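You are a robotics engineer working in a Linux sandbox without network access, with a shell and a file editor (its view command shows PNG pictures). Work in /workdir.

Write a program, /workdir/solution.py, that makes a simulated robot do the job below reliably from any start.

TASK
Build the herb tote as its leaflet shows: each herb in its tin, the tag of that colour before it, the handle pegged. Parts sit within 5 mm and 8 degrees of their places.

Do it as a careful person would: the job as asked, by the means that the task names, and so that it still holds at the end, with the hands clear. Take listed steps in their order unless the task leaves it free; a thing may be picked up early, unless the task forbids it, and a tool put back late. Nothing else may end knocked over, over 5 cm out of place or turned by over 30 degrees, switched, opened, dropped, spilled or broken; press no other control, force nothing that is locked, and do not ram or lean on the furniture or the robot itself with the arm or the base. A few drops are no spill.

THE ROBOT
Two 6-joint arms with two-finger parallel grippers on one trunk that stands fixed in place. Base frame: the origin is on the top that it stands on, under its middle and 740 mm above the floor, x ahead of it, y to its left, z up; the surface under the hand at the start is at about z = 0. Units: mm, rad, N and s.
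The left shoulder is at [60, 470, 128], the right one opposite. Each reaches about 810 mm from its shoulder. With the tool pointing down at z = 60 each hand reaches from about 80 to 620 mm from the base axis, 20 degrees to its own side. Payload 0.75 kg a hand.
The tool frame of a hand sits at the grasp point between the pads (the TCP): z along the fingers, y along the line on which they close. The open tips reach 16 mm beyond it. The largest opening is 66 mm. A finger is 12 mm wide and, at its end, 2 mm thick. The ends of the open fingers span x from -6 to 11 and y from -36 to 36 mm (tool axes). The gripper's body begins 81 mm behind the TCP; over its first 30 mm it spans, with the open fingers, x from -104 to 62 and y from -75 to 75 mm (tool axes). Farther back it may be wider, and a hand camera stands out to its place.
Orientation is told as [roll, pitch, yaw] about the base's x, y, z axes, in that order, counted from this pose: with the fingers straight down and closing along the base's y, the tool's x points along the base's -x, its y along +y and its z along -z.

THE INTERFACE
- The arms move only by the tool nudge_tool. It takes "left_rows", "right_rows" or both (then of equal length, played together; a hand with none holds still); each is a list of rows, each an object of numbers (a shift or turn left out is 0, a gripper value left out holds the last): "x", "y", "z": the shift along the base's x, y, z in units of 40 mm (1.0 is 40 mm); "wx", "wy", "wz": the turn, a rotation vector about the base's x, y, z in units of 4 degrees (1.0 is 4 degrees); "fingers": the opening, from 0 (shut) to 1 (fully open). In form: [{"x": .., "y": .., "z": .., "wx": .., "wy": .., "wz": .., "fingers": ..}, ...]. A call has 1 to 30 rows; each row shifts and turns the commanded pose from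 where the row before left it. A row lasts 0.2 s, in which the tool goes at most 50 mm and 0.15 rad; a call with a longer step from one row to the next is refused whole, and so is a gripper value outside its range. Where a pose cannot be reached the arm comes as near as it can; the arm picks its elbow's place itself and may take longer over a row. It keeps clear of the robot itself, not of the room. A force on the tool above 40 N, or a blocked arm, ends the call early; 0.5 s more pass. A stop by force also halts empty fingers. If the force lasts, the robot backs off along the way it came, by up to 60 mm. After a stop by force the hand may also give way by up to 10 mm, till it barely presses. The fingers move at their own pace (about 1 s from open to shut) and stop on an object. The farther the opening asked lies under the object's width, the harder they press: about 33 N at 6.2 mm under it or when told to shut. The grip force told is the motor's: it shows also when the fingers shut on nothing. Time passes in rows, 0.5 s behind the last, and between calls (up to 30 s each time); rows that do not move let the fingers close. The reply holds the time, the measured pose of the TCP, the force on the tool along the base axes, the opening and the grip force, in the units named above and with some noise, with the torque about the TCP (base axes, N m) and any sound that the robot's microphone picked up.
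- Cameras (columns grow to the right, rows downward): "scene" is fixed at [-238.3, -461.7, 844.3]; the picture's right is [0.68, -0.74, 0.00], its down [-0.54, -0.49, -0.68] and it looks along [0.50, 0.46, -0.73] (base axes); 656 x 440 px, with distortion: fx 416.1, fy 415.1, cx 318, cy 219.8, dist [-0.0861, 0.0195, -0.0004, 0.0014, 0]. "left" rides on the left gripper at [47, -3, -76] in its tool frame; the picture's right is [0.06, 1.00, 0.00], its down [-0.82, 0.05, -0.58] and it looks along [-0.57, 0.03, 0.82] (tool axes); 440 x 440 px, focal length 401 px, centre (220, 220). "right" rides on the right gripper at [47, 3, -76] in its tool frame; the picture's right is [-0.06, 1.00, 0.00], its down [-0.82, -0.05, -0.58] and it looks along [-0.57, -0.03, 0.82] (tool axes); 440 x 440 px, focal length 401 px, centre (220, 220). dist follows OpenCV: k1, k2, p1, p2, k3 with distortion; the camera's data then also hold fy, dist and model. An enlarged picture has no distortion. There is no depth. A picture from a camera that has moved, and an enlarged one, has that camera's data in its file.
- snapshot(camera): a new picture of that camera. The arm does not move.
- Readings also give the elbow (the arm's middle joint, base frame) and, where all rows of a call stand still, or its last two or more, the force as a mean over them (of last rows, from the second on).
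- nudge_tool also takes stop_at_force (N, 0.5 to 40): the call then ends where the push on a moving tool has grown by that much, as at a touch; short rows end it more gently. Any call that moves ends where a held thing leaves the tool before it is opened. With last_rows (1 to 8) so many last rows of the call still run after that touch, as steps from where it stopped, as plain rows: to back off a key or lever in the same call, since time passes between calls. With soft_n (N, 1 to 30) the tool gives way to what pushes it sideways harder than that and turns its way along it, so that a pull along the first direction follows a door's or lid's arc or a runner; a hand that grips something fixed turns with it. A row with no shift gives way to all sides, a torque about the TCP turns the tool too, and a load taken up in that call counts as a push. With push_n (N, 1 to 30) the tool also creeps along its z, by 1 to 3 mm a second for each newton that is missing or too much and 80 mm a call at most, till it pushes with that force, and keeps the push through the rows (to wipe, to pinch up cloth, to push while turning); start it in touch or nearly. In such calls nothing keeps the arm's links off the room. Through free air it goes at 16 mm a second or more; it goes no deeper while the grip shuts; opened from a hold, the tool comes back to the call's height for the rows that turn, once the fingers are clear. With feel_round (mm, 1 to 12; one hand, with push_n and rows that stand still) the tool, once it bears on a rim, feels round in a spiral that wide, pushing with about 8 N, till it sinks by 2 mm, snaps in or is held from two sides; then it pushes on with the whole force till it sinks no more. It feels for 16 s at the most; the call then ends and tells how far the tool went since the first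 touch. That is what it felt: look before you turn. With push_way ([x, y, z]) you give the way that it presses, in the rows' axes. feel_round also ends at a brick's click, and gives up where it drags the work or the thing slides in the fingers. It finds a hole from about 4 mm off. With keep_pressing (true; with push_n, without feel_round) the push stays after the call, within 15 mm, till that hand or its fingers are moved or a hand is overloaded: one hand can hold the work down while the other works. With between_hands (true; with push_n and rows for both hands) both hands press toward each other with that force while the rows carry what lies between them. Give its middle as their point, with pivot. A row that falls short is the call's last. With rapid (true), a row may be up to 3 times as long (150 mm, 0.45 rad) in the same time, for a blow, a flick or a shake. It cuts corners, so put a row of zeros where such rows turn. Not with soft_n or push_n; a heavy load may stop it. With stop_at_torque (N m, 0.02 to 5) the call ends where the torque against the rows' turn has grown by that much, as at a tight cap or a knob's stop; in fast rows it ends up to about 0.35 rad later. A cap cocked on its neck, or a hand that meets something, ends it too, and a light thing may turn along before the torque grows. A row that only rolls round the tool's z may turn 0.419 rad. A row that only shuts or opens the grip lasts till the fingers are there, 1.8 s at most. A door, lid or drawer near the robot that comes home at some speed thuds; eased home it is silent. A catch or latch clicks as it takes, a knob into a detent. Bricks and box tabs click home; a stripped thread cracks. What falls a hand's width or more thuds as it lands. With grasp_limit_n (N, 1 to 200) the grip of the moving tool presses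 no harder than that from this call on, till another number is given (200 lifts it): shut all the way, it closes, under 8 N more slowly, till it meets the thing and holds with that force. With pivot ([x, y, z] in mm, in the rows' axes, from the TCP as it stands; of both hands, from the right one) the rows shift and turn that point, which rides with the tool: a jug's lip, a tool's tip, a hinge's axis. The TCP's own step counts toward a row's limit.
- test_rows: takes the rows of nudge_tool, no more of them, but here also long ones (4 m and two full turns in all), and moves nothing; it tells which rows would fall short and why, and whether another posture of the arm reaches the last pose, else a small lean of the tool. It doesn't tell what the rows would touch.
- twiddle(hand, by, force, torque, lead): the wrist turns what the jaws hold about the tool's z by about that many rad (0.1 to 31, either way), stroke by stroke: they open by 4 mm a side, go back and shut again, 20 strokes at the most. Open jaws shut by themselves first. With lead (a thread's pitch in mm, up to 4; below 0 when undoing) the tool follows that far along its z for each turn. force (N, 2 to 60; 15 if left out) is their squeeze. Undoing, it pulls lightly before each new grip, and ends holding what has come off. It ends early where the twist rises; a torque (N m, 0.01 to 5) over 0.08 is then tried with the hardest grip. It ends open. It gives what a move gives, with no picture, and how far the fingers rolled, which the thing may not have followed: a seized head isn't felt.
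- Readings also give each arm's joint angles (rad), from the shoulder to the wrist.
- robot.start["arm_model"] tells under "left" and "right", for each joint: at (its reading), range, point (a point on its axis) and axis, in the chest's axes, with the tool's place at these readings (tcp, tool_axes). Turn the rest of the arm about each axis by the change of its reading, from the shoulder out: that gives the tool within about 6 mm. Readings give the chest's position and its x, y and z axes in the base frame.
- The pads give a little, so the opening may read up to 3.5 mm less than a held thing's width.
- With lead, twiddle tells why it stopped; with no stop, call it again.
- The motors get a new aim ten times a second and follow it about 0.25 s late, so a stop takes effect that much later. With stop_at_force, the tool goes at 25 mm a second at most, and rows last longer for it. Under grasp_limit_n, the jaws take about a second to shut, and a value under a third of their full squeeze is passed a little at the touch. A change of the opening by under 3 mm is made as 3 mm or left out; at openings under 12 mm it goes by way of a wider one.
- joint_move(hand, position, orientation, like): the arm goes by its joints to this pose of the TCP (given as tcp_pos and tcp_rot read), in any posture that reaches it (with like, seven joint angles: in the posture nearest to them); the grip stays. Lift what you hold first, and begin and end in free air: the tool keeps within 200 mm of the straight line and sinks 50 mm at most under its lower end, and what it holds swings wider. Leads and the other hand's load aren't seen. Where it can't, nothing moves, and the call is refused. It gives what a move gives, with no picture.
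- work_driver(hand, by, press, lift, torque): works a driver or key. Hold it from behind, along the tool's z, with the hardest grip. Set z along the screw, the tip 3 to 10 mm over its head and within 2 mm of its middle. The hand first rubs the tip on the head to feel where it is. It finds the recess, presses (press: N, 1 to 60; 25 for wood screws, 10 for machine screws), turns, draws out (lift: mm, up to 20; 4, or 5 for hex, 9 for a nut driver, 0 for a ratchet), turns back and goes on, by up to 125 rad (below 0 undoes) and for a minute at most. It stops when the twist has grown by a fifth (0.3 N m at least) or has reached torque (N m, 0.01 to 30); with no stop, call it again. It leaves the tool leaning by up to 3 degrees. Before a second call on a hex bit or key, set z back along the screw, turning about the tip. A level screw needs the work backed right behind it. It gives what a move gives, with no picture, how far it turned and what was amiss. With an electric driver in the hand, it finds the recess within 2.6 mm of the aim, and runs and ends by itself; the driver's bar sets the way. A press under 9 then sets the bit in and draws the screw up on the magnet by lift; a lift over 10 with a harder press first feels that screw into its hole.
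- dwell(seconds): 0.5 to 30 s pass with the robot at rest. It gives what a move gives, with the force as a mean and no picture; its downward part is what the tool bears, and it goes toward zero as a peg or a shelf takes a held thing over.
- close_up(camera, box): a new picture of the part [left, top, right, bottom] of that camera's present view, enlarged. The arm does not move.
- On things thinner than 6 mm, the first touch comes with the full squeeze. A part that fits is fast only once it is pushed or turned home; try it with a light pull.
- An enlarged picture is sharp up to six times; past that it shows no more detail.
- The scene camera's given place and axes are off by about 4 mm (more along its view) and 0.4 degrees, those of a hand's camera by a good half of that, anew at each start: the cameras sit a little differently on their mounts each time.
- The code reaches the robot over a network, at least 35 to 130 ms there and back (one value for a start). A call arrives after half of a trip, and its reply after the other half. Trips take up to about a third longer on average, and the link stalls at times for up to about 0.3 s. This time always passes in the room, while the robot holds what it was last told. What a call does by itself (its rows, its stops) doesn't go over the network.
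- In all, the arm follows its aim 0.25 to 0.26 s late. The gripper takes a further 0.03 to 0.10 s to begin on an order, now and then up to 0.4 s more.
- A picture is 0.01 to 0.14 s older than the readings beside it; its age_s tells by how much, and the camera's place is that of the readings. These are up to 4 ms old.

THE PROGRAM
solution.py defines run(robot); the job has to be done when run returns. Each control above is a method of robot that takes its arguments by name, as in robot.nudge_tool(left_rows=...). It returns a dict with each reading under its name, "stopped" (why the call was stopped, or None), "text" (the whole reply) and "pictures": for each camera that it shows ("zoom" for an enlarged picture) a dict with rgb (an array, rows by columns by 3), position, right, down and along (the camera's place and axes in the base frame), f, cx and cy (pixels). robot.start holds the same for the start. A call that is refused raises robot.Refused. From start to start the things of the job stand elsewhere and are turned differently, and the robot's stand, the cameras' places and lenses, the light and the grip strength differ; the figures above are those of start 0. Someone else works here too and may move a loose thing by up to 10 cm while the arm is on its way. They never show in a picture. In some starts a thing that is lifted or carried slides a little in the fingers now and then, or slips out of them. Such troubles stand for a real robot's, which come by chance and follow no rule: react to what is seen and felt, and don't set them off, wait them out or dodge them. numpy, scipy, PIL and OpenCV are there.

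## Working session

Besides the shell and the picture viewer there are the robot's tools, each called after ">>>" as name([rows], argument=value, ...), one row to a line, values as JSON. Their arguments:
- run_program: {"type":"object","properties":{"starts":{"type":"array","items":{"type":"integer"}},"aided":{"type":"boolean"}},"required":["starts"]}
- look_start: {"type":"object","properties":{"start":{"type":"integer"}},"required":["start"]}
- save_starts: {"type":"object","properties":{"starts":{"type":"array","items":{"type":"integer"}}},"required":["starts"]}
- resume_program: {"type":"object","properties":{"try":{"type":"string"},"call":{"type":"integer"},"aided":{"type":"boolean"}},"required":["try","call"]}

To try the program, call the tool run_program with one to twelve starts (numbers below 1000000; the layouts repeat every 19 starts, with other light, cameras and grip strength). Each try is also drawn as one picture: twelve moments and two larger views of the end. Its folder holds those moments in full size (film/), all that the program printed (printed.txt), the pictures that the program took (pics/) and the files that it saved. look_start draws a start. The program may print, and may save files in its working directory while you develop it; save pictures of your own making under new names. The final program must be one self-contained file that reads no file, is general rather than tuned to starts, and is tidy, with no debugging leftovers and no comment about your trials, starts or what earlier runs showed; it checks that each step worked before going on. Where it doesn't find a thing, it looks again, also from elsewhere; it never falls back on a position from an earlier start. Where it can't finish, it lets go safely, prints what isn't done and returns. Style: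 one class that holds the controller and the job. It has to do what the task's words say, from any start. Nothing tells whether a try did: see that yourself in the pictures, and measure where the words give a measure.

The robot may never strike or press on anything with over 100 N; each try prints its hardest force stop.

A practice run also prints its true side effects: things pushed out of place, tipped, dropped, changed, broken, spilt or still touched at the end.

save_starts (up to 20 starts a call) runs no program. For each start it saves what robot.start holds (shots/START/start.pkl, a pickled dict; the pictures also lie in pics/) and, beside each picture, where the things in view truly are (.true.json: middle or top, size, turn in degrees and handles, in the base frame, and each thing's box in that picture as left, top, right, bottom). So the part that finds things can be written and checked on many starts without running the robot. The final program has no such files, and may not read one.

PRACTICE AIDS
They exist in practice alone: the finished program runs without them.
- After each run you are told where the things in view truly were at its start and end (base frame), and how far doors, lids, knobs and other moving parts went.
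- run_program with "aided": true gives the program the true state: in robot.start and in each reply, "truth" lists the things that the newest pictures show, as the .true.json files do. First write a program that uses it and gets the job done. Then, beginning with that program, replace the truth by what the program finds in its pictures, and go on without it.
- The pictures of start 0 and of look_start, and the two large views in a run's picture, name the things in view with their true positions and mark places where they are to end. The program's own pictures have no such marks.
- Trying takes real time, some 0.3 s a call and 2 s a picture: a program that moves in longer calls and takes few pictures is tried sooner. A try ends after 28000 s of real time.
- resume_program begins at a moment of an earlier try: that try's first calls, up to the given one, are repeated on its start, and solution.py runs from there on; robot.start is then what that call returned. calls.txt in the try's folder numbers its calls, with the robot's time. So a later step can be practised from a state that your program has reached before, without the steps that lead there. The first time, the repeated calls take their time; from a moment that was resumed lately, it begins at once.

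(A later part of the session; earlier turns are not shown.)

>>> run_program(starts=[23,25,26,29,31,36])

```text
start 23: the program ran to its end; ended at 1589 s after 820 calls; force stops 0; side effects: none; picture: runs/021_start23/film.png
truly, at the start (base frame, mm): pine tote floor middle [275.0, 57.0, 18.0], turned -84.0 degrees; four-hole tin holder middle [276.0, 425.0, 8.0], turned -90.0 degrees; green end board middle [458.0, 488.0, 115.0], turned -92.0 degrees; pine slat middle [395.0, 87.0, 22.0], turned -98.0 degrees; pink herb tag middle [288.0, 381.0, 15.0], turned -136.0 degrees; green end board middle [457.0, 423.0, 115.0], turned -92.0 degrees; pine slat middle [435.0, 81.0, 22.0], turned -98.0 degrees; chive plug middle [452.0, -319.0, 74.0], turned -93.0 degrees; basil plug middle [379.0, -396.0, 63.0], turned 125.0 degrees; blue herb tin middle [121.0, 27.0, 40.0], turned -95.0 degrees; tote handle middle [471.0, 21.0, 26.0], turned 87.0 degrees; blue herb tag middle [605.0, 435.0, 9.0], turned -121.0 degrees; red wooden peg middle [545.0, 536.0, 20.0], turned -160.0 degrees; purple sage plug middle [335.0, -161.0, 66.0], turned -176.0 degrees; yellow herb tin middle [86.0, -152.0, 40.0], turned -25.0 degrees; pink herb tin middle [282.0, -425.0, 40.0], turned -86.0 degrees
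truly, at the end (base frame, mm): pine tote floor middle [273.0, 60.0, 18.0], turned -84.0 degrees; four-hole tin holder middle [276.0, 425.0, 8.0], turned -90.0 degrees; green end board middle [257.0, 210.0, 124.0], turned -84.0 degrees; pine slat middle [316.0, 64.0, 73.0], turned 96.0 degrees; pink herb tag middle [288.0, 381.0, 15.0], turned -136.0 degrees; green end board middle [290.0, -91.0, 124.0], turned -84.0 degrees; pine slat middle [231.0, 56.0, 73.0], turned -84.0 degrees; chive plug middle [452.0, -319.0, 74.0], turned -93.0 degrees; basil plug middle [379.0, -396.0, 63.0], turned 125.0 degrees; blue herb tin middle [121.0, 27.0, 40.0], turned -95.0 degrees; tote handle middle [273.0, 61.0, 207.0], turned 97.0 degrees; blue herb tag middle [605.0, 435.0, 9.0], turned -121.0 degrees; red wooden peg middle [293.0, -105.0, 212.0], turned 146.0 degrees; red wooden peg middle [254.0, 228.0, 212.0], turned 88.0 degrees; yellow herb tin middle [86.0, -152.0, 40.0], turned -25.0 degrees; pink herb tin middle [282.0, -425.0, 40.0], turned -86.0 degrees
left: [] 820

start 25: the program ran to its end; ended at 1903 s after 983 calls; force stops 0; side effects: none; picture: runs/021_start25/film.png
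truly, at the start (base frame, mm): pine tote floor middle [292.0, 5.0, 18.0], turned -90.0 degrees; four-hole tin holder middle [269.0, 335.0, 8.0], turned -90.0 degrees; green end board middle [513.0, 409.0, 115.0], turned -94.0 degrees; pine slat middle [390.0, 2.0, 22.0], turned -89.0 degrees; pink herb tag middle [208.0, 331.0, 10.0], turned -37.0 degrees; green end board middle [508.0, 345.0, 115.0], turned -94.0 degrees; pine slat middle [430.0, 2.0, 22.0], turned -89.0 degrees; chive plug middle [404.0, -223.0, 74.0], turned 82.0 degrees; basil plug middle [328.0, -375.0, 63.0], turned -102.0 degrees; blue herb tin middle [475.0, -307.0, 40.0], turned 153.0 degrees; tote handle middle [470.0, 3.0, 26.0], turned -89.0 degrees; blue herb tag middle [203.0, 408.0, 9.0], turned -8.0 degrees; purple sage plug middle [151.0, -73.0, 66.0], turned 89.0 degrees; red wooden peg middle [199.0, 17.0, 20.0], turned 70.0 degrees; yellow herb tin middle [211.0, -281.0, 40.0], turned -63.0 degrees; pink herb tin middle [307.0, -239.0, 40.0], turned 105.0 degrees
truly, at the end (base frame, mm): pine tote floor middle [404.0, -33.0, 28.0], turned -71.0 degrees; four-hole tin holder middle [269.0, 335.0, 8.0], turned -90.0 degrees; green end board middle [432.0, -184.0, 132.0], turned -70.0 degrees; pine slat middle [423.0, -27.0, 101.0], turned -67.0 degrees; pink herb tag middle [208.0, 331.0, 10.0], turned -37.0 degrees; green end board middle [322.0, 78.0, 147.0], turned -66.0 degrees; pine slat middle [345.0, -56.0, 83.0], turned -67.0 degrees; chive plug middle [531.0, -55.0, 74.0], turned -110.0 degrees; basil plug middle [328.0, -375.0, 63.0], turned -102.0 degrees; blue herb tin middle [475.0, -307.0, 40.0], turned 153.0 degrees; tote handle middle [335.0, -17.0, 190.0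], turned -72.0 degrees; blue herb tag middle [203.0, 408.0, 9.0], turned -8.0 degrees; red wooden peg middle [463.0, 464.0, 20.0], turned 169.0 degrees; purple sage plug middle [151.0, -73.0, 66.0], turned 89.0 degrees; red wooden peg middle [199.0, 17.0, 20.0], turned 70.0 degrees; yellow herb tin middle [211.0, -281.0, 40.0], turned -63.0 degrees
295 slat 1 it slipped out of the fingers
624 handle it was lost from sight
646 handle it was lost from sight
651 handle it slipped out of the fingers
759 handle it was not found
836 handle it was not found
gave up 983

start 26: the program ran to its end; ended at 2007 s after 1036 calls; force stops 2, the hardest at 57 N; side effects: ht rail was pushed out of place; picture: runs/021_start26/film.png
truly, at the start (base frame, mm): pine tote floor middle [308.0, 4.0, 18.0], turned -87.0 degrees; four-hole tin holder middle [275.0, 326.0, 8.0], turned -87.0 degrees; green end board middle [458.0, 402.0, 115.0], turned -84.0 degrees; pine slat middle [404.0, -6.0, 22.0], turned -90.0 degrees; green end board middle [465.0, 337.0, 115.0], turned -84.0 degrees; pine slat middle [444.0, -6.0, 22.0], turned -90.0 degrees; chive plug middle [468.0, -242.0, 74.0], turned -148.0 degrees; basil plug middle [167.0, -333.0, 63.0], turned -25.0 degrees; blue herb tin middle [288.0, -459.0, 40.0], turned 127.0 degrees; tote handle middle [484.0, -6.0, 26.0], turned -90.0 degrees; blue herb tag middle [140.0, 234.0, 9.0], turned 133.0 degrees; red wooden peg middle [480.0, 483.0, 20.0], turned -84.0 degrees; purple sage plug middle [262.0, -269.0, 66.0], turned 161.0 degrees; red wooden peg middle [123.0, 54.0, 20.0], turned 41.0 degrees; yellow herb tin middle [342.0, -219.0, 40.0], turned 98.0 degrees; pink herb tin middle [440.0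, -336.0, 40.0], turned -117.0 degrees
truly, at the end (base frame, mm): pine tote floor middle [313.0, 119.0, 18.0], turned -87.0 degrees; four-hole tin holder middle [268.0, 419.0, 8.0], turned -85.0 degrees; green end board middle [306.0, 273.0, 124.0], turned -87.0 degrees; pine slat middle [262.0, 119.0, 85.0], turned -90.0 degrees; pink herb tag middle [208.0, 363.0, 8.0], turned -94.0 degrees; green end board middle [303.0, -15.0, 143.0], turned -88.0 degrees; pine slat middle [347.0, 122.0, 85.0], turned -90.0 degrees; chive plug middle [468.0, -242.0, 74.0], turned -148.0 degrees; basil plug middle [167.0, -333.0, 63.0], turned -25.0 degrees; blue herb tin middle [288.0, -459.0, 40.0], turned 127.0 degrees; tote handle middle [286.0, 119.0, 172.0], turned -82.0 degrees; blue herb tag middle [140.0, 234.0, 9.0], turned 133.0 degrees; red wooden peg middle [480.0, 483.0, 20.0], turned -84.0 degrees; purple sage plug middle [262.0, -269.0, 66.0], turned 161.0 degrees; red wooden peg middle [123.0, 54.0, 20.0], turned 41.0 degrees; yellow herb tin middle [342.0, -219.0, 40.0], turned 98.0 degrees
413 slat 2 it was lost from sight
696 handle it was lost from sight
711 handle it was lost from sight
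715 handle no free way was found
816 handle it was not found
889 handle it was not found
gave up 1036

start 29: the program ran to its end; ended at 1383 s after 764 calls; force stops 0; side effects: none; picture: runs/021_start29/film.png
truly, at the start (base frame, mm): pine tote floor middle [284.0, 0.0, 18.0], turned -90.0 degrees; four-hole tin holder middle [272.0, 377.0, 8.0], turned -91.0 degrees; green end board middle [475.0, 411.0, 115.0], turned -87.0 degrees; pine slat middle [409.0, -15.0, 22.0], turned -86.0 degrees; pink herb tag middle [509.0, 475.0, 9.0], turned -149.0 degrees; green end board middle [478.0, 346.0, 115.0], turned -87.0 degrees; pine slat middle [449.0, -12.0, 22.0], turned -86.0 degrees; chive plug middle [560.0, -365.0, 74.0], turned -76.0 degrees; basil plug middle [356.0, -457.0, 63.0], turned -123.0 degrees; blue herb tin middle [58.0, -285.0, 40.0], turned 65.0 degrees; tote handle middle [489.0, -10.0, 26.0], turned -86.0 degrees; blue herb tag middle [253.0, 409.0, 12.0], turned 89.0 degrees; red wooden peg middle [612.0, 298.0, 20.0], turned -34.0 degrees; purple sage plug middle [455.0, -238.0, 66.0], turned -173.0 degrees; red wooden peg middle [288.0, 204.0, 20.0], turned -49.0 degrees; yellow herb tin middle [131.0, -92.0, 40.0], turned 150.0 degrees
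truly, at the end (base frame, mm): pine tote floor middle [283.0, 2.0, 18.0], turned -90.0 degrees; four-hole tin holder middle [272.0, 377.0, 8.0], turned -91.0 degrees; green end board middle [283.0, -150.0, 124.0], turned -90.0 degrees; pine slat middle [326.0, 2.0, 73.0], turned -90.0 degrees; pink herb tag middle [509.0, 475.0, 9.0], turned -149.0 degrees; green end board middle [282.0, 154.0, 124.0], turned -90.0 degrees; pine slat middle [240.0, 2.0, 73.0], turned -90.0 degrees; chive plug middle [560.0, -365.0, 74.0], turned -76.0 degrees; basil plug middle [356.0, -457.0, 63.0], turned -123.0 degrees; blue herb tin middle [58.0, -285.0, 40.0], turned 65.0 degrees; tote handle middle [284.0, 1.0, 207.0], turned -90.0 degrees; blue herb tag middle [253.0, 409.0, 12.0], turned 89.0 degrees; red wooden peg middle [284.0, -166.0, 212.0], turned -40.0 degrees; purple sage plug middle [455.0, -238.0, 66.0], turned -173.0 degrees; red wooden peg middle [283.0, 168.0, 212.0], turned -49.0 degrees; yellow herb tin middle [131.0, -92.0, 40.0], turned 150.0 degrees
left: [] 764

start 31: the program ran to its end; ended at 1648 s after 1007 calls; force stops 0; side effects: none; picture: runs/021_start31/film.png
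truly, at the start (base frame, mm): pine tote floor middle [206.0, 26.0, 18.0], turned 124.0 degrees; four-hole tin holder middle [109.0, 280.0, 8.0], turned -170.0 degrees; green end board middle [462.0, 397.0, 115.0], turned -89.0 degrees; pine slat middle [390.0, -11.0, 22.0], turned -89.0 degrees; pink herb tag middle [223.0, 420.0, 9.0], turned -10.0 degrees; green end board middle [464.0, 332.0, 115.0], turned -89.0 degrees; pine slat middle [430.0, -11.0, 22.0], turned -89.0 degrees; chive plug middle [478.0, -333.0, 74.0], turned -168.0 degrees; basil plug middle [376.0, -328.0, 63.0], turned -57.0 degrees; blue herb tin middle [288.0, -331.0, 40.0], turned 86.0 degrees; tote handle middle [470.0, -10.0, 26.0], turned -89.0 degrees; blue herb tag middle [430.0, 481.0, 9.0], turned 119.0 degrees; red wooden peg middle [274.0, 482.0, 20.0], turned -131.0 degrees; purple sage plug middle [414.0, -238.0, 66.0], turned -100.0 degrees; red wooden peg middle [578.0, 263.0, 20.0], turned -9.0 degrees; yellow herb tin middle [310.0, -226.0, 40.0], turned 100.0 degrees
truly, at the end (base frame, mm): pine tote floor middle [208.0, 24.0, 18.0], turned 124.0 degrees; four-hole tin holder middle [109.0, 280.0, 8.0], turned -170.0 degrees; green end board middle [293.0, -101.0, 124.0], turned -56.0 degrees; pine slat middle [244.0, 47.0, 73.0], turned -56.0 degrees; pink herb tag middle [223.0, 420.0, 9.0], turned -10.0 degrees; green end board middle [125.0, 147.0, 124.0], turned 124.0 degrees; pine slat middle [174.0, 0.0, 73.0], turned -56.0 degrees; basil plug middle [376.0, -328.0, 63.0], turned -57.0 degrees; blue herb tin middle [288.0, -331.0, 40.0], turned 86.0 degrees; tote handle middle [213.0, 17.0, 207.0], turned -56.0 degrees; blue herb tag middle [430.0, 481.0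, 9.0], turned 119.0 degrees; purple sage plug middle [414.0, -238.0, 66.0], turned -100.0 degrees; red wooden peg middle [308.0, -120.0, 212.0], turned 23.0 degrees; pink herb tin middle [200.0, -202.0, 40.0], turned -15.0 degrees; yellow herb tag middle [332.0, 373.0, 8.0], turned 1.0 degrees; white herb tin middle [201.0, -387.0, 40.0], turned -14.0 degrees
397 slat 1 it was lost from sight
922 peg 1 it did not come to rest in its place
left: [] 1007

start 36: the program ran to its end; ended at 1496 s after 770 calls; force stops 0; side effects: none; picture: runs/021_start36/film.png
truly, at the start (base frame, mm): pine tote floor middle [297.0, 15.0, 18.0], turned -93.0 degrees; four-hole tin holder middle [272.0, 338.0, 8.0], turned -88.0 degrees; green end board middle [469.0, 410.0, 115.0], turned -90.0 degrees; pine slat middle [404.0, -9.0, 22.0], turned -90.0 degrees; pink herb tag middle [585.0, 348.0, 9.0], turned -30.0 degrees; green end board middle [469.0, 345.0, 115.0], turned -90.0 degrees; pine slat middle [444.0, -9.0, 22.0], turned -90.0 degrees; chive plug middle [120.0, -218.0, 74.0], turned 29.0 degrees; basil plug middle [301.0, -416.0, 63.0], turned -115.0 degrees; blue herb tin middle [379.0, -382.0, 40.0], turned 5.0 degrees; tote handle middle [484.0, -9.0, 26.0], turned -90.0 degrees; blue herb tag middle [165.0, 158.0, 9.0], turned 73.0 degrees; red wooden peg middle [437.0, 205.0, 20.0], turned -117.0 degrees; red wooden peg middle [354.0, 500.0, 20.0], turned -25.0 degrees; yellow herb tin middle [136.0, -315.0, 40.0], turned 39.0 degrees; pink herb tin middle [462.0, -341.0, 40.0], turned 89.0 degrees
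truly, at the end (base frame, mm): pine tote floor middle [297.0, 15.0, 18.0], turned -93.0 degrees; four-hole tin holder middle [272.0, 338.0, 8.0], turned -88.0 degrees; green end board middle [288.0, -137.0, 124.0], turned -93.0 degrees; pine slat middle [339.0, 12.0, 73.0], turned -93.0 degrees; pink herb tag middle [585.0, 348.0, 9.0], turned -30.0 degrees; green end board middle [306.0, 166.0, 124.0], turned -93.0 degrees; pine slat middle [254.0, 17.0, 73.0], turned -94.0 degrees; chive plug middle [120.0, -218.0, 74.0], turned 29.0 degrees; basil plug middle [301.0, -416.0, 63.0], turned -115.0 degrees; blue herb tin middle [379.0, -382.0, 40.0], turned 5.0 degrees; tote handle middle [298.0, 16.0, 207.0], turned -94.0 degrees; blue herb tag middle [165.0, 158.0, 9.0], turned 73.0 degrees; red wooden peg middle [437.0, 205.0, 20.0], turned -117.0 degrees; purple sage plug middle [278.0, -218.0, 66.0], turned -141.0 degrees; red wooden peg middle [308.0, 183.0, 212.0], turned 153.0 degrees; yellow herb tin middle [136.0, -315.0, 40.0], turned 39.0 degrees
755 peg 2 no way to hold it was found
758 peg 2 no way to hold it was found
761 peg 2 no way to hold it was found
764 peg 2 no way to hold it was found
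767 peg 2 no way to hold it was found
left: ['peg 2'] 770
```

```bash
cd /workdir; for s in 23 29 31 36 25 26; do echo == $s; grep -n STATE runs/021_start$s/log.txt | cut -c1-170; done
```

```text
== 23
255: 580   87   STATE first h -0.5 lean [-7.6 -5.9] ends [0.4 0.9 0.7 1.6] floor [272.9  60.8]
258: 589   88   STATE 14 h 12.0 lean [-0.6  4.7] ends [-0.3  1.7  1.   1.6] floor [272.9  61.1]
263: 596   90   STATE -13 h -14.7 lean [-7.  -5.7] ends [ 0.1  1.8 -0.3  1.3] floor [272.5  61.3]
268: 603   92   STATE 12 h 10.5 lean [5.1 6.5] ends [-0.5  1.9  0.9  1.3] floor [272.8  61. ]
273: 610   93   STATE -11 h -12.0 lean [-6.3 -5. ] ends [-0.5  1.9  0.   1.2] floor [272.8  60.8]
278: 617   95   STATE 10 h 9.3 lean [4.9 6.5] ends [0.3 1.9 0.7 0.8] floor [273.  61.]
281: 624   96   STATE -9 h -8.7 lean [-6.2 -1.5] ends [-1.   1.6  0.5  1.3] floor [273.   61.2]
284: 634   97   STATE 8 h 6.3 lean [5.1 6.3] ends [0.2 2.1 1.3 0.9] floor [273.   60.9]
289: 644   99   STATE -6 h -7.2 lean [-7.3 -5.1] ends [-1.3  1.7  0.2  1.6] floor [272.3  60.7]
292: 657  100   STATE 3 h 3.0 lean [3.3 5.9] ends [0.9 0.9 0.7 1.9] floor [272.2  61. ]
295: 665  101   STATE 0 h -0.7 lean [0.9 1.5] ends [ 0.1  2.  -0.1  1.6] floor [272.2  61.2]
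307: 678  102  STATE after handle h -1.3 lean [0.2 0.5] ends [-0.3  0.7 -0.7  1.2] floor [272.1  60.6]
388: 817  112  STATE after peg 1 h -2.1 lean [-0.5  0.3] ends [0.5 1.2 1.3 1.6] floor [272.3  61.5]
== 29
247: 574   77   STATE first h -0.6 lean [ 0.3 -5.7] ends [ 0.   2.  -0.2  2.6] floor [278.    6.2]
250: 578   77   STATE 14 h 13.0 lean [5.6 6.7] ends [1.2 3.1 0.8 1.7] floor [277.7   5.9]
253: 582   78   STATE -13 h -13.8 lean [-6.1 -1. ] ends [-0.1  3.1 -0.4  1.5] floor [277.9   6.1]
256: 586   78   STATE 12 h 10.7 lean [3.2 6.2] ends [0.8 3.  0.8 1.7] floor [277.9   6. ]
259: 590   79   STATE -11 h -11.8 lean [-6.5 -0.9] ends [ 0.5  3.1 -0.1  1.6] floor [278.   6.]
263: 594   79   STATE 10 h 7.3 lean [7.1 6.7] ends [0.  2.5 1.  1.6] floor [278.4   5.7]
266: 598   80   STATE -9 h -10.0 lean [-6.1 -0.6] ends [ 0.2  2.6 -0.9  1.5] floor [278.1   6.1]
270: 602   81   STATE 8 h 6.4 lean [6.7 6.6] ends [-0.1  2.6  1.   1.6] floor [278.2   6. ]
273: 606   81   STATE -6 h -7.5 lean [-6.3 -0.1] ends [-0.8  2.2 -0.6  1.7] floor [278.2   6.5]
276: 610   82   STATE 3 h 0.1 lean [1.9 6.2] ends [-0.4  1.9 -0.2  1.7] floor [278.    6.6]
279: 614   82   STATE 0 h 0.6 lean [-2.2  0.7] ends [0.7 2.3 0.6 3.2] floor [277.8   6.2]
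291: 623   83  STATE after handle h 0.9 lean [0.1 2.8] ends [0.2 1.6 0.7 1.5] floor [278.6   6.2]
373: 761   93  STATE after peg 1 h 0.5 lean [-0.4  2.4] ends [1.9 1.4 0.9 0.8] floor [277.5   5.9]
== 31
351: 793  102   STATE first h 1.6 lean [ 0.1 -0.4] ends [-0.1  3.2 -0.4  2.3] floor [204.7  24.5]
356: 797  103   STATE 14 h 14.5 lean [-0.6 -0.4] ends [-0.2  2.4 -0.8  1. ] floor [204.   25.2]
361: 801  104   STATE -13 h -12.2 lean [-6.6 -6.8] ends [1.3 1.2 1.2 1.9] floor [203.6  25.5]
366: 805  105   STATE 12 h 10.4 lean [-0.2 -0.6] ends [0.1 1.7 0.1 0.8] floor [203.5  25.4]
371: 809  106   STATE -11 h -10.2 lean [-6.8 -6.4] ends [0.8 1.2 0.5 1.5] floor [203.4  25.5]
376: 813  107   STATE 10 h 10.2 lean [2.4 5. ] ends [-1.6  2.3 -0.4  1.2] floor [203.5  25.3]
381: 817  108   STATE -9 h -8.0 lean [-6.9 -6.6] ends [0.2 1.5 0.7 1.8] floor [203.1  25.4]
386: 821  109   STATE 8 h 6.4 lean [0.2 2.5] ends [0.3 1.4 0.4 1.1] floor [202.9  25.4]
391: 825  111   STATE -6 h -4.5 lean [-7.1 -6.7] ends [0.4 1.6 0.5 1.6] floor [202.7  25.6]
396: 829  112   STATE 3 h 1.5 lean [-0.7 -0.4] ends [0.2 1.4 0.5 1.1] floor [202.8  25.7]
399: 833  112   STATE 0 h -0.3 lean [-2.4 -2. ] ends [0.2 1.5 0.2 1.3] floor [202.8  25.8]
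413: 848  115  STATE after handle h 1.5 lean [-0.  -0.2] ends [1.4 1.2 0.3 1.7] floor [203.9  25.4]
523:1004  129  STATE after peg 1 h 7.5 lean [ 3.8 -0.6] ends [-1.1  1.9  1.1  1.3] floor [206.7  25.5]
== 36
231: 572   66   STATE first h 0.8 lean [-5.5 -4.5] ends [0.7 1.3 1.2 3.2] floor [299.9  12.7]
234: 579   67   STATE 14 h 11.3 lean [0.9 0.1] ends [1.  2.7 0.4 2.3] floor [299.9  12.1]
239: 592   70   STATE -13 h -13.2 lean [-1.1 -2.3] ends [1.7 0.6 0.4 3.5] floor [300.9  13.4]
242: 603   71   STATE 12 h 10.6 lean [1.3 0.6] ends [0.3 2.9 0.1 3.2] floor [299.9  12.3]
245: 610   72   STATE -11 h -10.9 lean [-5.9 -4.7] ends [0.6 1.1 1.  2.2] floor [299.9  12.4]
248: 620   73   STATE 10 h 10.0 lean [5.  1.2] ends [-0.1  2.9  1.   2.5] floor [299.5  12.4]
253: 627   75   STATE -9 h -12.0 lean [-5.   2.3] ends [-0.   3.9  0.1  2.7] floor [300.3  13.3]
258: 634   77   STATE 8 h 6.3 lean [-2.6  7.9] ends [ 0.2  4.  -1.2  2. ] floor [299.9  13. ]
263: 641   79   STATE -6 h -3.4 lean [-7.2 -6.4] ends [0.8 1.4 1.  3. ] floor [299.8  11.5]
266: 648   80   STATE 3 h 2.4 lean [ 1.2 -0. ] ends [ 0.2  3.1 -0.5  3. ] floor [299.5  11.2]
269: 655   80   STATE 0 h -1.5 lean [-0.9 -1.5] ends [1.1 2.6 0.3 2.4] floor [299.9  11.5]
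281: 678   83  STATE after handle h -0.8 lean [0.1 0.1] ends [0.1 1.1 1.3 1.4] floor [299.7  11.4]
== 25
== 26
```

```bash
cd /workdir; cat dev/lg.sh; W=230 dev/lg.sh 021_start25 520 655 2>&1 | head -120
```

```text
#!/bin/bash
# lg.sh RUN FROM TO : log lines between call numbers, without noise
awk -v a=$2 -v b=$3 '$1>=a && $1<=b' /workdir/runs/$1/log.txt | grep -v -E "${4:-settle|shares}" | sed -E 's/^ *([0-9]+) +[0-9]+ +/\1 /; s/ +/ /g; s/\[ /[/g; s/ \]/]/g; s/-0\. /0 /g; s/\. / /g; s/ \[floor[^]]*\]\]//' | cut -c1-${W:-170}
522 advance short -2.1 err [0.4 0.1 -2.5 0.2 0.2 -0.2] F [-7.4 6.1 -0.4] w 34.1
526 fingers left 0.0 -> 16.9 32.6
527 > put handle left
532 fit#58 sr [handle s0.69 n140 d[-0.1 -0.2 0.9 0 -0.1 -0.]] [board 1 s0.68 n137 d[-0.9 1.2 -0.4 -0.6 -0.1 -0.3]] [board 2 s0.00 n0 d[0 0 0 0 0 0.]]
532 line_up handle = 2.66
532 > insert handle left 0.40
539 fit#59 srr [handle s0.75 n255 d[0 0.3 -0.9 0.1 -0.3 -0.2]] [board 1 s0.60 n261 d[0.7 0.3 -0.1 -0.2 0 -0.1]] [board 2 s0.00 n0 d[0 0 0 0 0 0.]]
539 fit#60 srr [handle s0.76 n254 d[0 0 -1 0 -0.4 -0.3]] [board 1 s0.60 n259 d[1 0.2 -0.3 -0.1 0 -0.5]] [board 2 s0.00 n0 d[0 0 0 0 0 0.]]
539 line_up handle = 1.79
546 peck [-0.6 7.3 -1.3] F [3.8 -7.1 1.4]
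547 advance short -0.1 err [-0.5 -0.1 -1.1 0.1 0 -0.1] F [4 -5.7 0.2] w 16.9
549 fit#61 sr [handle s0.81 n126 d[0.2 1.1 0.4 0.3 -0.1 -0.5]] [board 1 s0.70 n137 d[0.6 2.7 -0.1 -1.3 -0.1 0.1]] [board 2 s0.00 n0 d[0 0 0 0 0 0.]]
552 advance short -0.4 err [-0.6 0.2 -1.3 0.1 0 -0.1] F [4.2 -6.4 1.3] w 16.9
554 fit#62 sr [handle s0.82 n94 d[0.6 1.6 -0.3 0.8 0.2 -0.2]] [board 1 s0.70 n118 d[0.4 0.8 -0.1 -0.3 0.1 0.1]] [board 2 s0.00 n0 d[0 0 0 0 0 0.]]
557 advance short -0.2 err [-0.3 0.1 -1.1 0.1 -0.1 -0.1] F [3.4 -6.7 2.] w 16.9
559 fit#63 sr [handle s0.75 n130 d[0 0.1 -0.1 0.6 0 -0.1]] [board 1 s0.70 n102 d[0.9 1.9 0 -0.9 0.2 0.1]] [board 2 s0.00 n0 d[0 0 0 0 0 0.]]
563 advance short -0.4 err [-0.9 0.2 -1.5 0.4 0.2 -0.1] F [1.9 -3.6 -1.] w 16.9
565 fit#64 sr [handle s0.71 n110 d[-0.1 -0.3 0 1.1 0 -0.1]] [board 1 s0.74 n89 d[0.6 0.6 0 -0.3 0.1 0.]] [board 2 s0.00 n0 d[0 0 0 0 0 0.]]
565 < insert True
565 > insert handle left 0.40
575 fit#65 slr [handle s0.62 n156 d[-1.4 -5 0.8 0.1 0.1 -0.3]] [board 1 s0.65 n70 d[-0.1 -0.7 0.2 0.3 0.2 0.]] [board 2 s0.63 n256 d[0.4 -0.1 0 -0.2 0.1 0.2]]
575 line_up handle = 6.27
579 fit#66 slr [handle s0.52 n161 d[0.5 -2.3 -0.5 -1.6 0.5 -0.3]] [board 1 s0.70 n66 d[-0.6 -0.8 0.6 0.4 0 0.]] [board 2 s0.64 n256 d[-0.3 1.5 0.4 -0.6 0 0.1]]
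579 fit#67 slr [handle s0.58 n161 d[1 -3 -0.8 -1.4 1.7 -0.5]] [board 1 s0.72 n66 d[-0.8 -2.3 1.4 1.1 0.1 0.2]] [board 2 s0.62 n260 d[-0.4 0.7 0.2 -0.6 0.1 0.3]]
579 fit#68 slr [handle s0.61 n161 d[1.3 -4.8 -1.3 -1.5 3 -0.6]] [board 1 s0.77 n69 d[-1.3 -3.4 1.3 1.4 0.2 0.5]] [board 2 s0.63 n273 d[-0.2 -0.5 0.2 -0.7 0.1 0.6]]
579 line_up handle = 6.11
584 fit#69 slr [handle s0.59 n148 d[0 -4.1 0 -0.4 0.1 -0.1]] [board 1 s0.77 n69 d[-1.9 -0.7 0.4 0.4 -0.7 0.1]] [board 2 s0.62 n255 d[-0.4 -0.3 -0.2 0.5 0 -0.1]]
584 fit#70 slr [handle s0.59 n163 d[0.3 3.1 0.1 -1 0.9 -0.3]] [board 1 s0.79 n70 d[-1.9 -1.2 0.1 0.6 -0.9 0.3]] [board 2 s0.63 n255 d[-0.3 -0.2 -0.1 0.7 0 -0.1]]
584 fit#71 slr [handle s0.60 n150 d[0 -6.2 0.1 -0.4 0.9 -0.1]] [board 1 s0.80 n66 d[-2.3 -1 0.5 0.5 -0.9 0.6]] [board 2 s0.63 n254 d[-0.6 0.2 -0.1 0.6 0 -0.1]]
584 line_up handle = 6.97
595 peck [2 -5.2 -0.2] F [-3 5.2 -5.]
597 advance short 1.3 err [1.6 1.3 -0.5 0.2 -0.4 -0.1] F [-4 5.7 -3.7] w 16.9
600 fit#72 slr [handle s0.53 n185 d[0.2 0.5 0.7 -1.1 0.1 -1.3]] [board 1 s0.74 n71 d[0.7 -0.8 -0.6 0.4 0.3 0.]] [board 2 s0.63 n257 d[0.5 -0.3 0.6 0 -0.1 0.1]]
600 fit#73 slr [handle s0.54 n164 d[0.5 1.4 5.4 0.5 -0.3 -0.8]] [board 1 s0.76 n73 d[0.4 -2.6 -0.6 1.1 0.4 0.1]] [board 2 s0.64 n258 d[0 0.4 0.5 0.1 -0.1 -0.1]]
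600 fit#74 slr [handle s0.50 n159 d[0.8 1.7 1.2 -0.8 -0.5 -1.]] [board 1 s0.76 n76 d[0.1 -3.2 -0.3 1.4 0.5 0.3]] [board 2 s0.64 n259 d[-0.1 0.7 0.1 0.1 -0.1 -0.2]]
606 advance short 4.9 err [6.8 4.9 2.1 0.1 -0.5 0.7] F [-3.5 8.2 -0.5] w 16.9
609 fit#75 slr [handle s0.27 n210 d[-0.9 -1.6 -3.8 -1.1 -0.2 1.2]] [board 1 s0.66 n71 d[0 -1.1 0.1 0.5 -0.1 0.]] [board 2 s0.45 n272 d[1.9 -12.9 1.2 6.6 0.5 -0.1]]
609 fit#76 slr [handle s0.38 n190 d[0.9 5.7 -2.6 -0.6 -0.1 -2.5]] [board 1 s0.66 n72 d[0.3 -2.5 0.8 1.1 -0.1 0.1]] [board 2 s0.42 n267 d[1.7 -10.5 1 4 -0.3 -0.]]
609 fit#77 slr [handle s0.38 n181 d[3 9.7 -1.2 -0.1 0.1 -3.5]] [board 1 s0.66 n81 d[1.1 -13 -0.4 5.6 0.1 0.2]] [board 2 s0.62 n270 d[3 -16.7 0.3 3.4 -0.2 0.2]]
609 < insert False
609 > insert handle left 0.60
618 fit#78 slrr [handle s0.44 n297 d[-1.8 -3.4 1.7 -0.5 -0.2 -0.8]] [board 1 s0.73 n78 d[-1 0.2 0.2 -0.2 -0.3 0.]] [board 2 s0.57 n332 d[0.5 3.3 0.3 -2.5 -0.2 0.]]
618 fit#79 slrr [handle s0.40 n300 d[-0.9 -2.9 -2.7 -1.8 -0.3 -1.3]] [board 1 s0.73 n73 d[-1.6 0.7 0.6 -0.6 -0.4 0.1]] [board 2 s0.62 n330 d[-0.4 3.8 -0.2 -3.3 0 -0.3]]
618 fit#80 slrr [handle s0.40 n300 d[-1 -1.7 -3.2 -2 1.5 -1.3]] [board 1 s0.74 n72 d[-2.2 0.7 0.5 -1 -0.4 0.4]] [board 2 s0.62 n330 d[-0.6 4.2 -0.2 -3.3 0 -0.5]]
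624 TROUBLE handle it was lost from sight
624 plan handle (0.2, ['left w18 at[-12 -1 -3.] z[0.5 0.1 -0.9]'])
624 > put handle left
629 fit#81 sl [handle s0.38 n177 d[0.4 2.4 2.2 -2.6 -0.1 -1.6]] [board 1 s0.00 n0 d[0 0 0 0 0 0.]] [board 2 s0.20 n136 d[1.6 3.3 -0.4 -1.6 0.3 0.]]
629 fit#82 sl [handle s0.41 n183 d[0.8 3.9 -0.2 -2.6 0.1 -1.2]] [board 1 s0.00 n0 d[0 0 0 0 0 0.]] [board 2 s0.23 n154 d[4.3 3.4 3.1 -1.6 0.8 -0.1]]
629 fit#83 sl [handle s0.54 n172 d[-3.2 -5.1 -0.2 -7.3 -0.9 -1.1]] [board 1 s0.00 n0 d[0 0 0 0 0 0.]] [board 2 s0.27 n117 d[1.7 -15.9 -2.4 8.3 0.3 0.]]
629 line_up handle = 9.47
635 fit#84 sr [handle s0.44 n61 d[-0.7 -4.8 -0.2 -3.1 -0.3 -0.5]] [board 1 s0.20 n78 d[-0.6 -3.3 -0.3 1.7 -0.1 -0.]] [board 2 s0.00 n0 d[0 0 0 0 0 0.]]
635 fit#85 sr [handle s0.44 n57 d[-0.2 -2.3 -2.1 -4 -0.5 -0.6]] [board 1 s0.26 n70 d[2.6 -5.3 -1.5 2.3 0.6 0.4]] [board 2 s0.00 n0 d[0 0 0 0 0 0.]]
635 fit#86 sr [handle s0.45 n58 d[0.7 -1.9 -2 -4.3 -0.7 -1.6]] [board 1 s0.24 n77 d[-0.3 -6.4 3.6 3 0.3 -0.6]] [board 2 s0.00 n0 d[0 0 0 0 0 0.]]
635 line_up handle = 6.60
635 > insert handle left 0.40
638 travel failed right [0.52, 0.43, 1.22, 1.03, 1.21, -2.59] clear [19.1 25.]
644 fit#87 srrr [handle s0.33 n295 d[0.9 3 -1.7 -3 -0.2 -0.4]] [board 1 s0.14 n225 d[-0.2 -3.7 0.6 1.9 0.1 0.]] [board 2 s0.00 n0 d[0 0 0 0 0 0.]]
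644 fit#88 srrr [handle s0.34 n263 d[0 -6.1 -5.8 -1.5 -0.5 0.1]] [board 1 s0.22 n218 d[-1.1 -6.2 1.5 2.7 -0.9 0.5]] [board 2 s0.00 n0 d[0 0 0 0 0 0.]]
644 fit#89 srrr [handle s0.35 n261 d[0.5 -9.3 -8.3 -0.4 -0.6 -0.3]] [board 1 s0.19 n202 d[3.7 -12 1.4 7.2 1.8 -0.1]] [board 2 s0.00 n0 d[0 0 0 0 0 0.]]
646 TROUBLE handle it was lost from sight
646 > set_aside handle
646 plan handle (15.6, ['left w18 at[-19 2 2.] z[0.3 0.1 -0.9]', 'right w18 at[35 0 0.] z[-0.3 0 0.9]', 'left w18 at[0 0 0.] z[0 0 -1.]'])
646 > hand_over handle right [279.3 -33.3 303.4]
649 !! nudge_tool stopped in row 20 (left hand): the held thing left the tool; the commanded pose is now the measured one stopped in row 20 (left hand): the held thing left the tool; the commanded pose is now the measured one
649 travel failed left [-1.33, 0.15, 2.02, 2.55, 0.91, -2.66] clear [25 25.]
651 fingers left 18.0 -> 17.9 0.2
651 TROUBLE handle it slipped out of the fingers
651 > locate handle
```

```bash
cd /workdir; cat dev/dm.py; python3 dev/dm.py 021_start25 a 65 68 72 75; W=230 dev/lg.sh 021_start26 600 700 2>&1 | head -70
```

```text
import sys, cv2, numpy as np
# dm.py RUN out N N N ... : stack dbg pictures
run, out, *ns = sys.argv[1:]
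ims = [cv2.imread(f'/workdir/runs/{run}/dbg/{int(n):03d}.jpg') for n in ns]
w = max(i.shape[1] for i in ims)
ims = [np.pad(i, ((0, 0), (0, w - i.shape[1]), (0, 0))) for i in ims]
im = np.vstack(ims); s = min(1, 2000 / w)
cv2.imwrite(f'/workdir/view/{out}.png', cv2.resize(im, None, fx=s, fy=s, interpolation=cv2.INTER_AREA))
600 advance short 1.7 err [1.2 -1.6 -1.4 -0.5 0.1 -0.] F [-3.6 -8 -2.8] w 17.1
603 fit#89 slr [handle s0.56 n226 d[1.6 -6.8 0.9 -1.6 -0.2 -0.2]] [board 1 s0.59 n298 d[0.3 1 -0.2 0.1 -0.1 0.2]] [board 2 s0.40 n10 d[0 1.5 -0.2 -0.7 0 0.]]
603 fit#90 slr [handle s0.56 n228 d[1.8 -7.7 2 -1.8 -0.4 -0.3]] [board 1 s0.58 n302 d[0.9 1.2 0.1 0 -0.2 0.5]] [board 2 s0.35 n11 d[-1.5 5.7 -2.2 -2.6 -0.2 0.1]]
603 fit#91 slr [handle s0.57 n228 d[1.3 -6.4 0.9 -1.5 -0.5 -0.4]] [board 1 s0.63 n298 d[1.2 2 0 0.2 -0.2 0.6]] [board 2 s0.35 n8 d[-0.6 3.1 -1.6 -1.1 0 0.1]]
614 peck [0.5 3.2 -3.6] F [-5 -6.9 -0.8]
614 < insert False
614 > insert handle right 0.60
618 fit#92 slr [handle s0.51 n297 d[0.4 -1.8 0.5 -0.5 -0.3 -0.2]] [board 1 s0.60 n270 d[0.4 -4.9 0.1 2.6 0.1 -0.1]] [board 2 s0.60 n41 d[-0.9 -4.3 -0.3 2.1 -0.1 -0.]]
618 fit#93 slr [handle s0.42 n310 d[0.6 -5.1 1.8 -0.6 -1.9 -0.7]] [board 1 s0.59 n270 d[-0.3 -5.1 0 2.6 0.2 0.1]] [board 2 s0.58 n40 d[-1.6 -4.5 -0.4 2.5 -0.2 -0.]]
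618 fit#94 slr [handle s0.44 n304 d[0.6 -4.8 2.7 -0.8 -2.3 -0.6]] [board 1 s0.59 n268 d[-0.7 -5.2 0 2.6 0.2 0.1]] [board 2 s0.56 n36 d[-2.3 -4 -0.2 2.1 -0.4 -0.]]
618 line_up handle = 2.70
623 peck [1.6 2.8 -1.1] F [-4.4 -7.6 0.4]
634 peck [2 4 -1.1] F [-3.1 -7.7 -1.7]
637 advance short 1.3 err [4.2 -1 0.1 0.4 0.1 -0.5] F [4.3 3.1 -0.7] w 17.1
640 fit#95 slr [handle s0.59 n196 d[0.4 -2.4 1.9 -1.2 0 0.5]] [board 1 s0.30 n280 d[2.8 5.6 1.7 -2.6 0.4 -0.2]] [board 2 s0.35 n9 d[0.7 -0.7 -0.3 0.3 0.1 0.]]
640 fit#96 slr [handle s0.56 n198 d[0.8 -3 1.4 -1.3 -0.2 0.3]] [board 1 s0.38 n258 d[-1.8 9.5 -2.2 -3.8 0.3 0.6]] [board 2 s0.37 n8 d[1.3 -2.3 0.1 0.9 0.2 0.]]
640 fit#97 slr [handle s0.49 n209 d[1 -12.1 2.5 -1.3 -0.5 0.2]] [board 1 s0.54 n269 d[2 14.5 -2.8 -3 -0.1 0.7]] [board 2 s0.44 n14 d[4.6 6 -2.9 -2 0.5 0.2]]
651 peck [3.9 4.7 -1.8] F [-4.1 -8.5 -0.5]
653 advance short 2.0 err [3.9 -1.7 -1.9 0 -0.6 0.2] F [-3.9 -8.5 -0.4] w 17.1
656 fit#98 slr [handle s0.49 n214 d[1.4 -4.3 3.2 -4 0 -0.2]] [board 1 s0.19 n277 d[-1.5 0.6 -1.1 -0.3 -0.4 -0.1]] [board 2 s0.00 n0 d[0 0 0 0 0 0.]]
656 fit#99 slr [handle s0.50 n211 d[-1.1 -2.7 2 -4.3 0.2 -0.3]] [board 1 s0.24 n280 d[3.4 4.9 -0.5 -0.9 0.2 -0.4]] [board 2 s0.00 n0 d[0 0 0 0 0 0.]]
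656 fit#100 slr [handle s0.45 n230 d[-0.1 -7.3 2.2 -4.3 0.6 -0.3]] [board 1 s0.59 n271 d[2.6 16.8 1.9 -0.5 0 0.7]] [board 2 s0.00 n0 d[0 0 0 0 0 0.]]
665 peck [2.7 3.3 -3.7] F [-4.3 -8.1 -0.1]
676 peck [-0.9 3.6 -4.6] F [-4.8 -7.5 -1.]
678 advance short 4.6 err [2.9 -4.5 -0.1 0 -0.1 0.2] F [-3.5 -9.9 1.1] w 17.1
681 fit#101 slr [handle s0.41 n268 d[0 -1.4 3.4 -5.2 -0.6 0.2]] [board 1 s0.34 n264 d[-1.1 4 -1.9 -0.9 -0.2 0.]] [board 2 s0.00 n0 d[0 0 0 0 0 0.]]
681 fit#102 slr [handle s0.37 n281 d[1.4 -8.9 3.5 -5.3 -0.4 0.2]] [board 1 s0.44 n265 d[2.4 8.3 0.5 -1.3 1.1 0.4]] [board 2 s0.00 n0 d[0 0 0 0 0 0.]]
681 fit#103 slr [handle s0.36 n282 d[1 -10.6 3.7 -5.3 -1.3 0.1]] [board 1 s0.58 n263 d[3.3 10.3 -0.3 -0.1 0 0.1]] [board 2 s0.00 n0 d[0 0 0 0 0 0.]]
681 < insert False
681 > insert handle right 0.80
690 fit#104 slrl [handle s0.40 n418 d[1.2 -4.5 1.8 -4.8 -0.5 0.2]] [board 1 s0.57 n330 d[2.1 -4.8 1.2 3 0.4 0.1]] [board 2 s0.12 n19 d[0 0.5 0 -0.2 0 0.]]
690 fit#105 slrl [handle s0.40 n420 d[1.1 -4.1 1.7 -4.8 -1.2 0.2]] [board 1 s0.57 n329 d[2.4 -4.4 1.3 3.2 0.3 -0.]] [board 2 s0.40 n23 d[-2.7 0.9 0.3 -0.5 -0.5 0.1]]
690 fit#106 slrl [handle s0.40 n422 d[0 -3.6 0.9 -4.5 -1.9 0.]] [board 1 s0.58 n331 d[2.4 -4.1 1.4 3.3 0.2 -0.2]] [board 2 s0.47 n25 d[-3.5 1.3 0.9 -0.7 -0.5 -0.]]
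696 TROUBLE handle it was lost from sight
696 plan handle (0.4, ['right w18 at[-31 0 1.] z[-0.7 0 -0.7]'])
696 > put handle right
```

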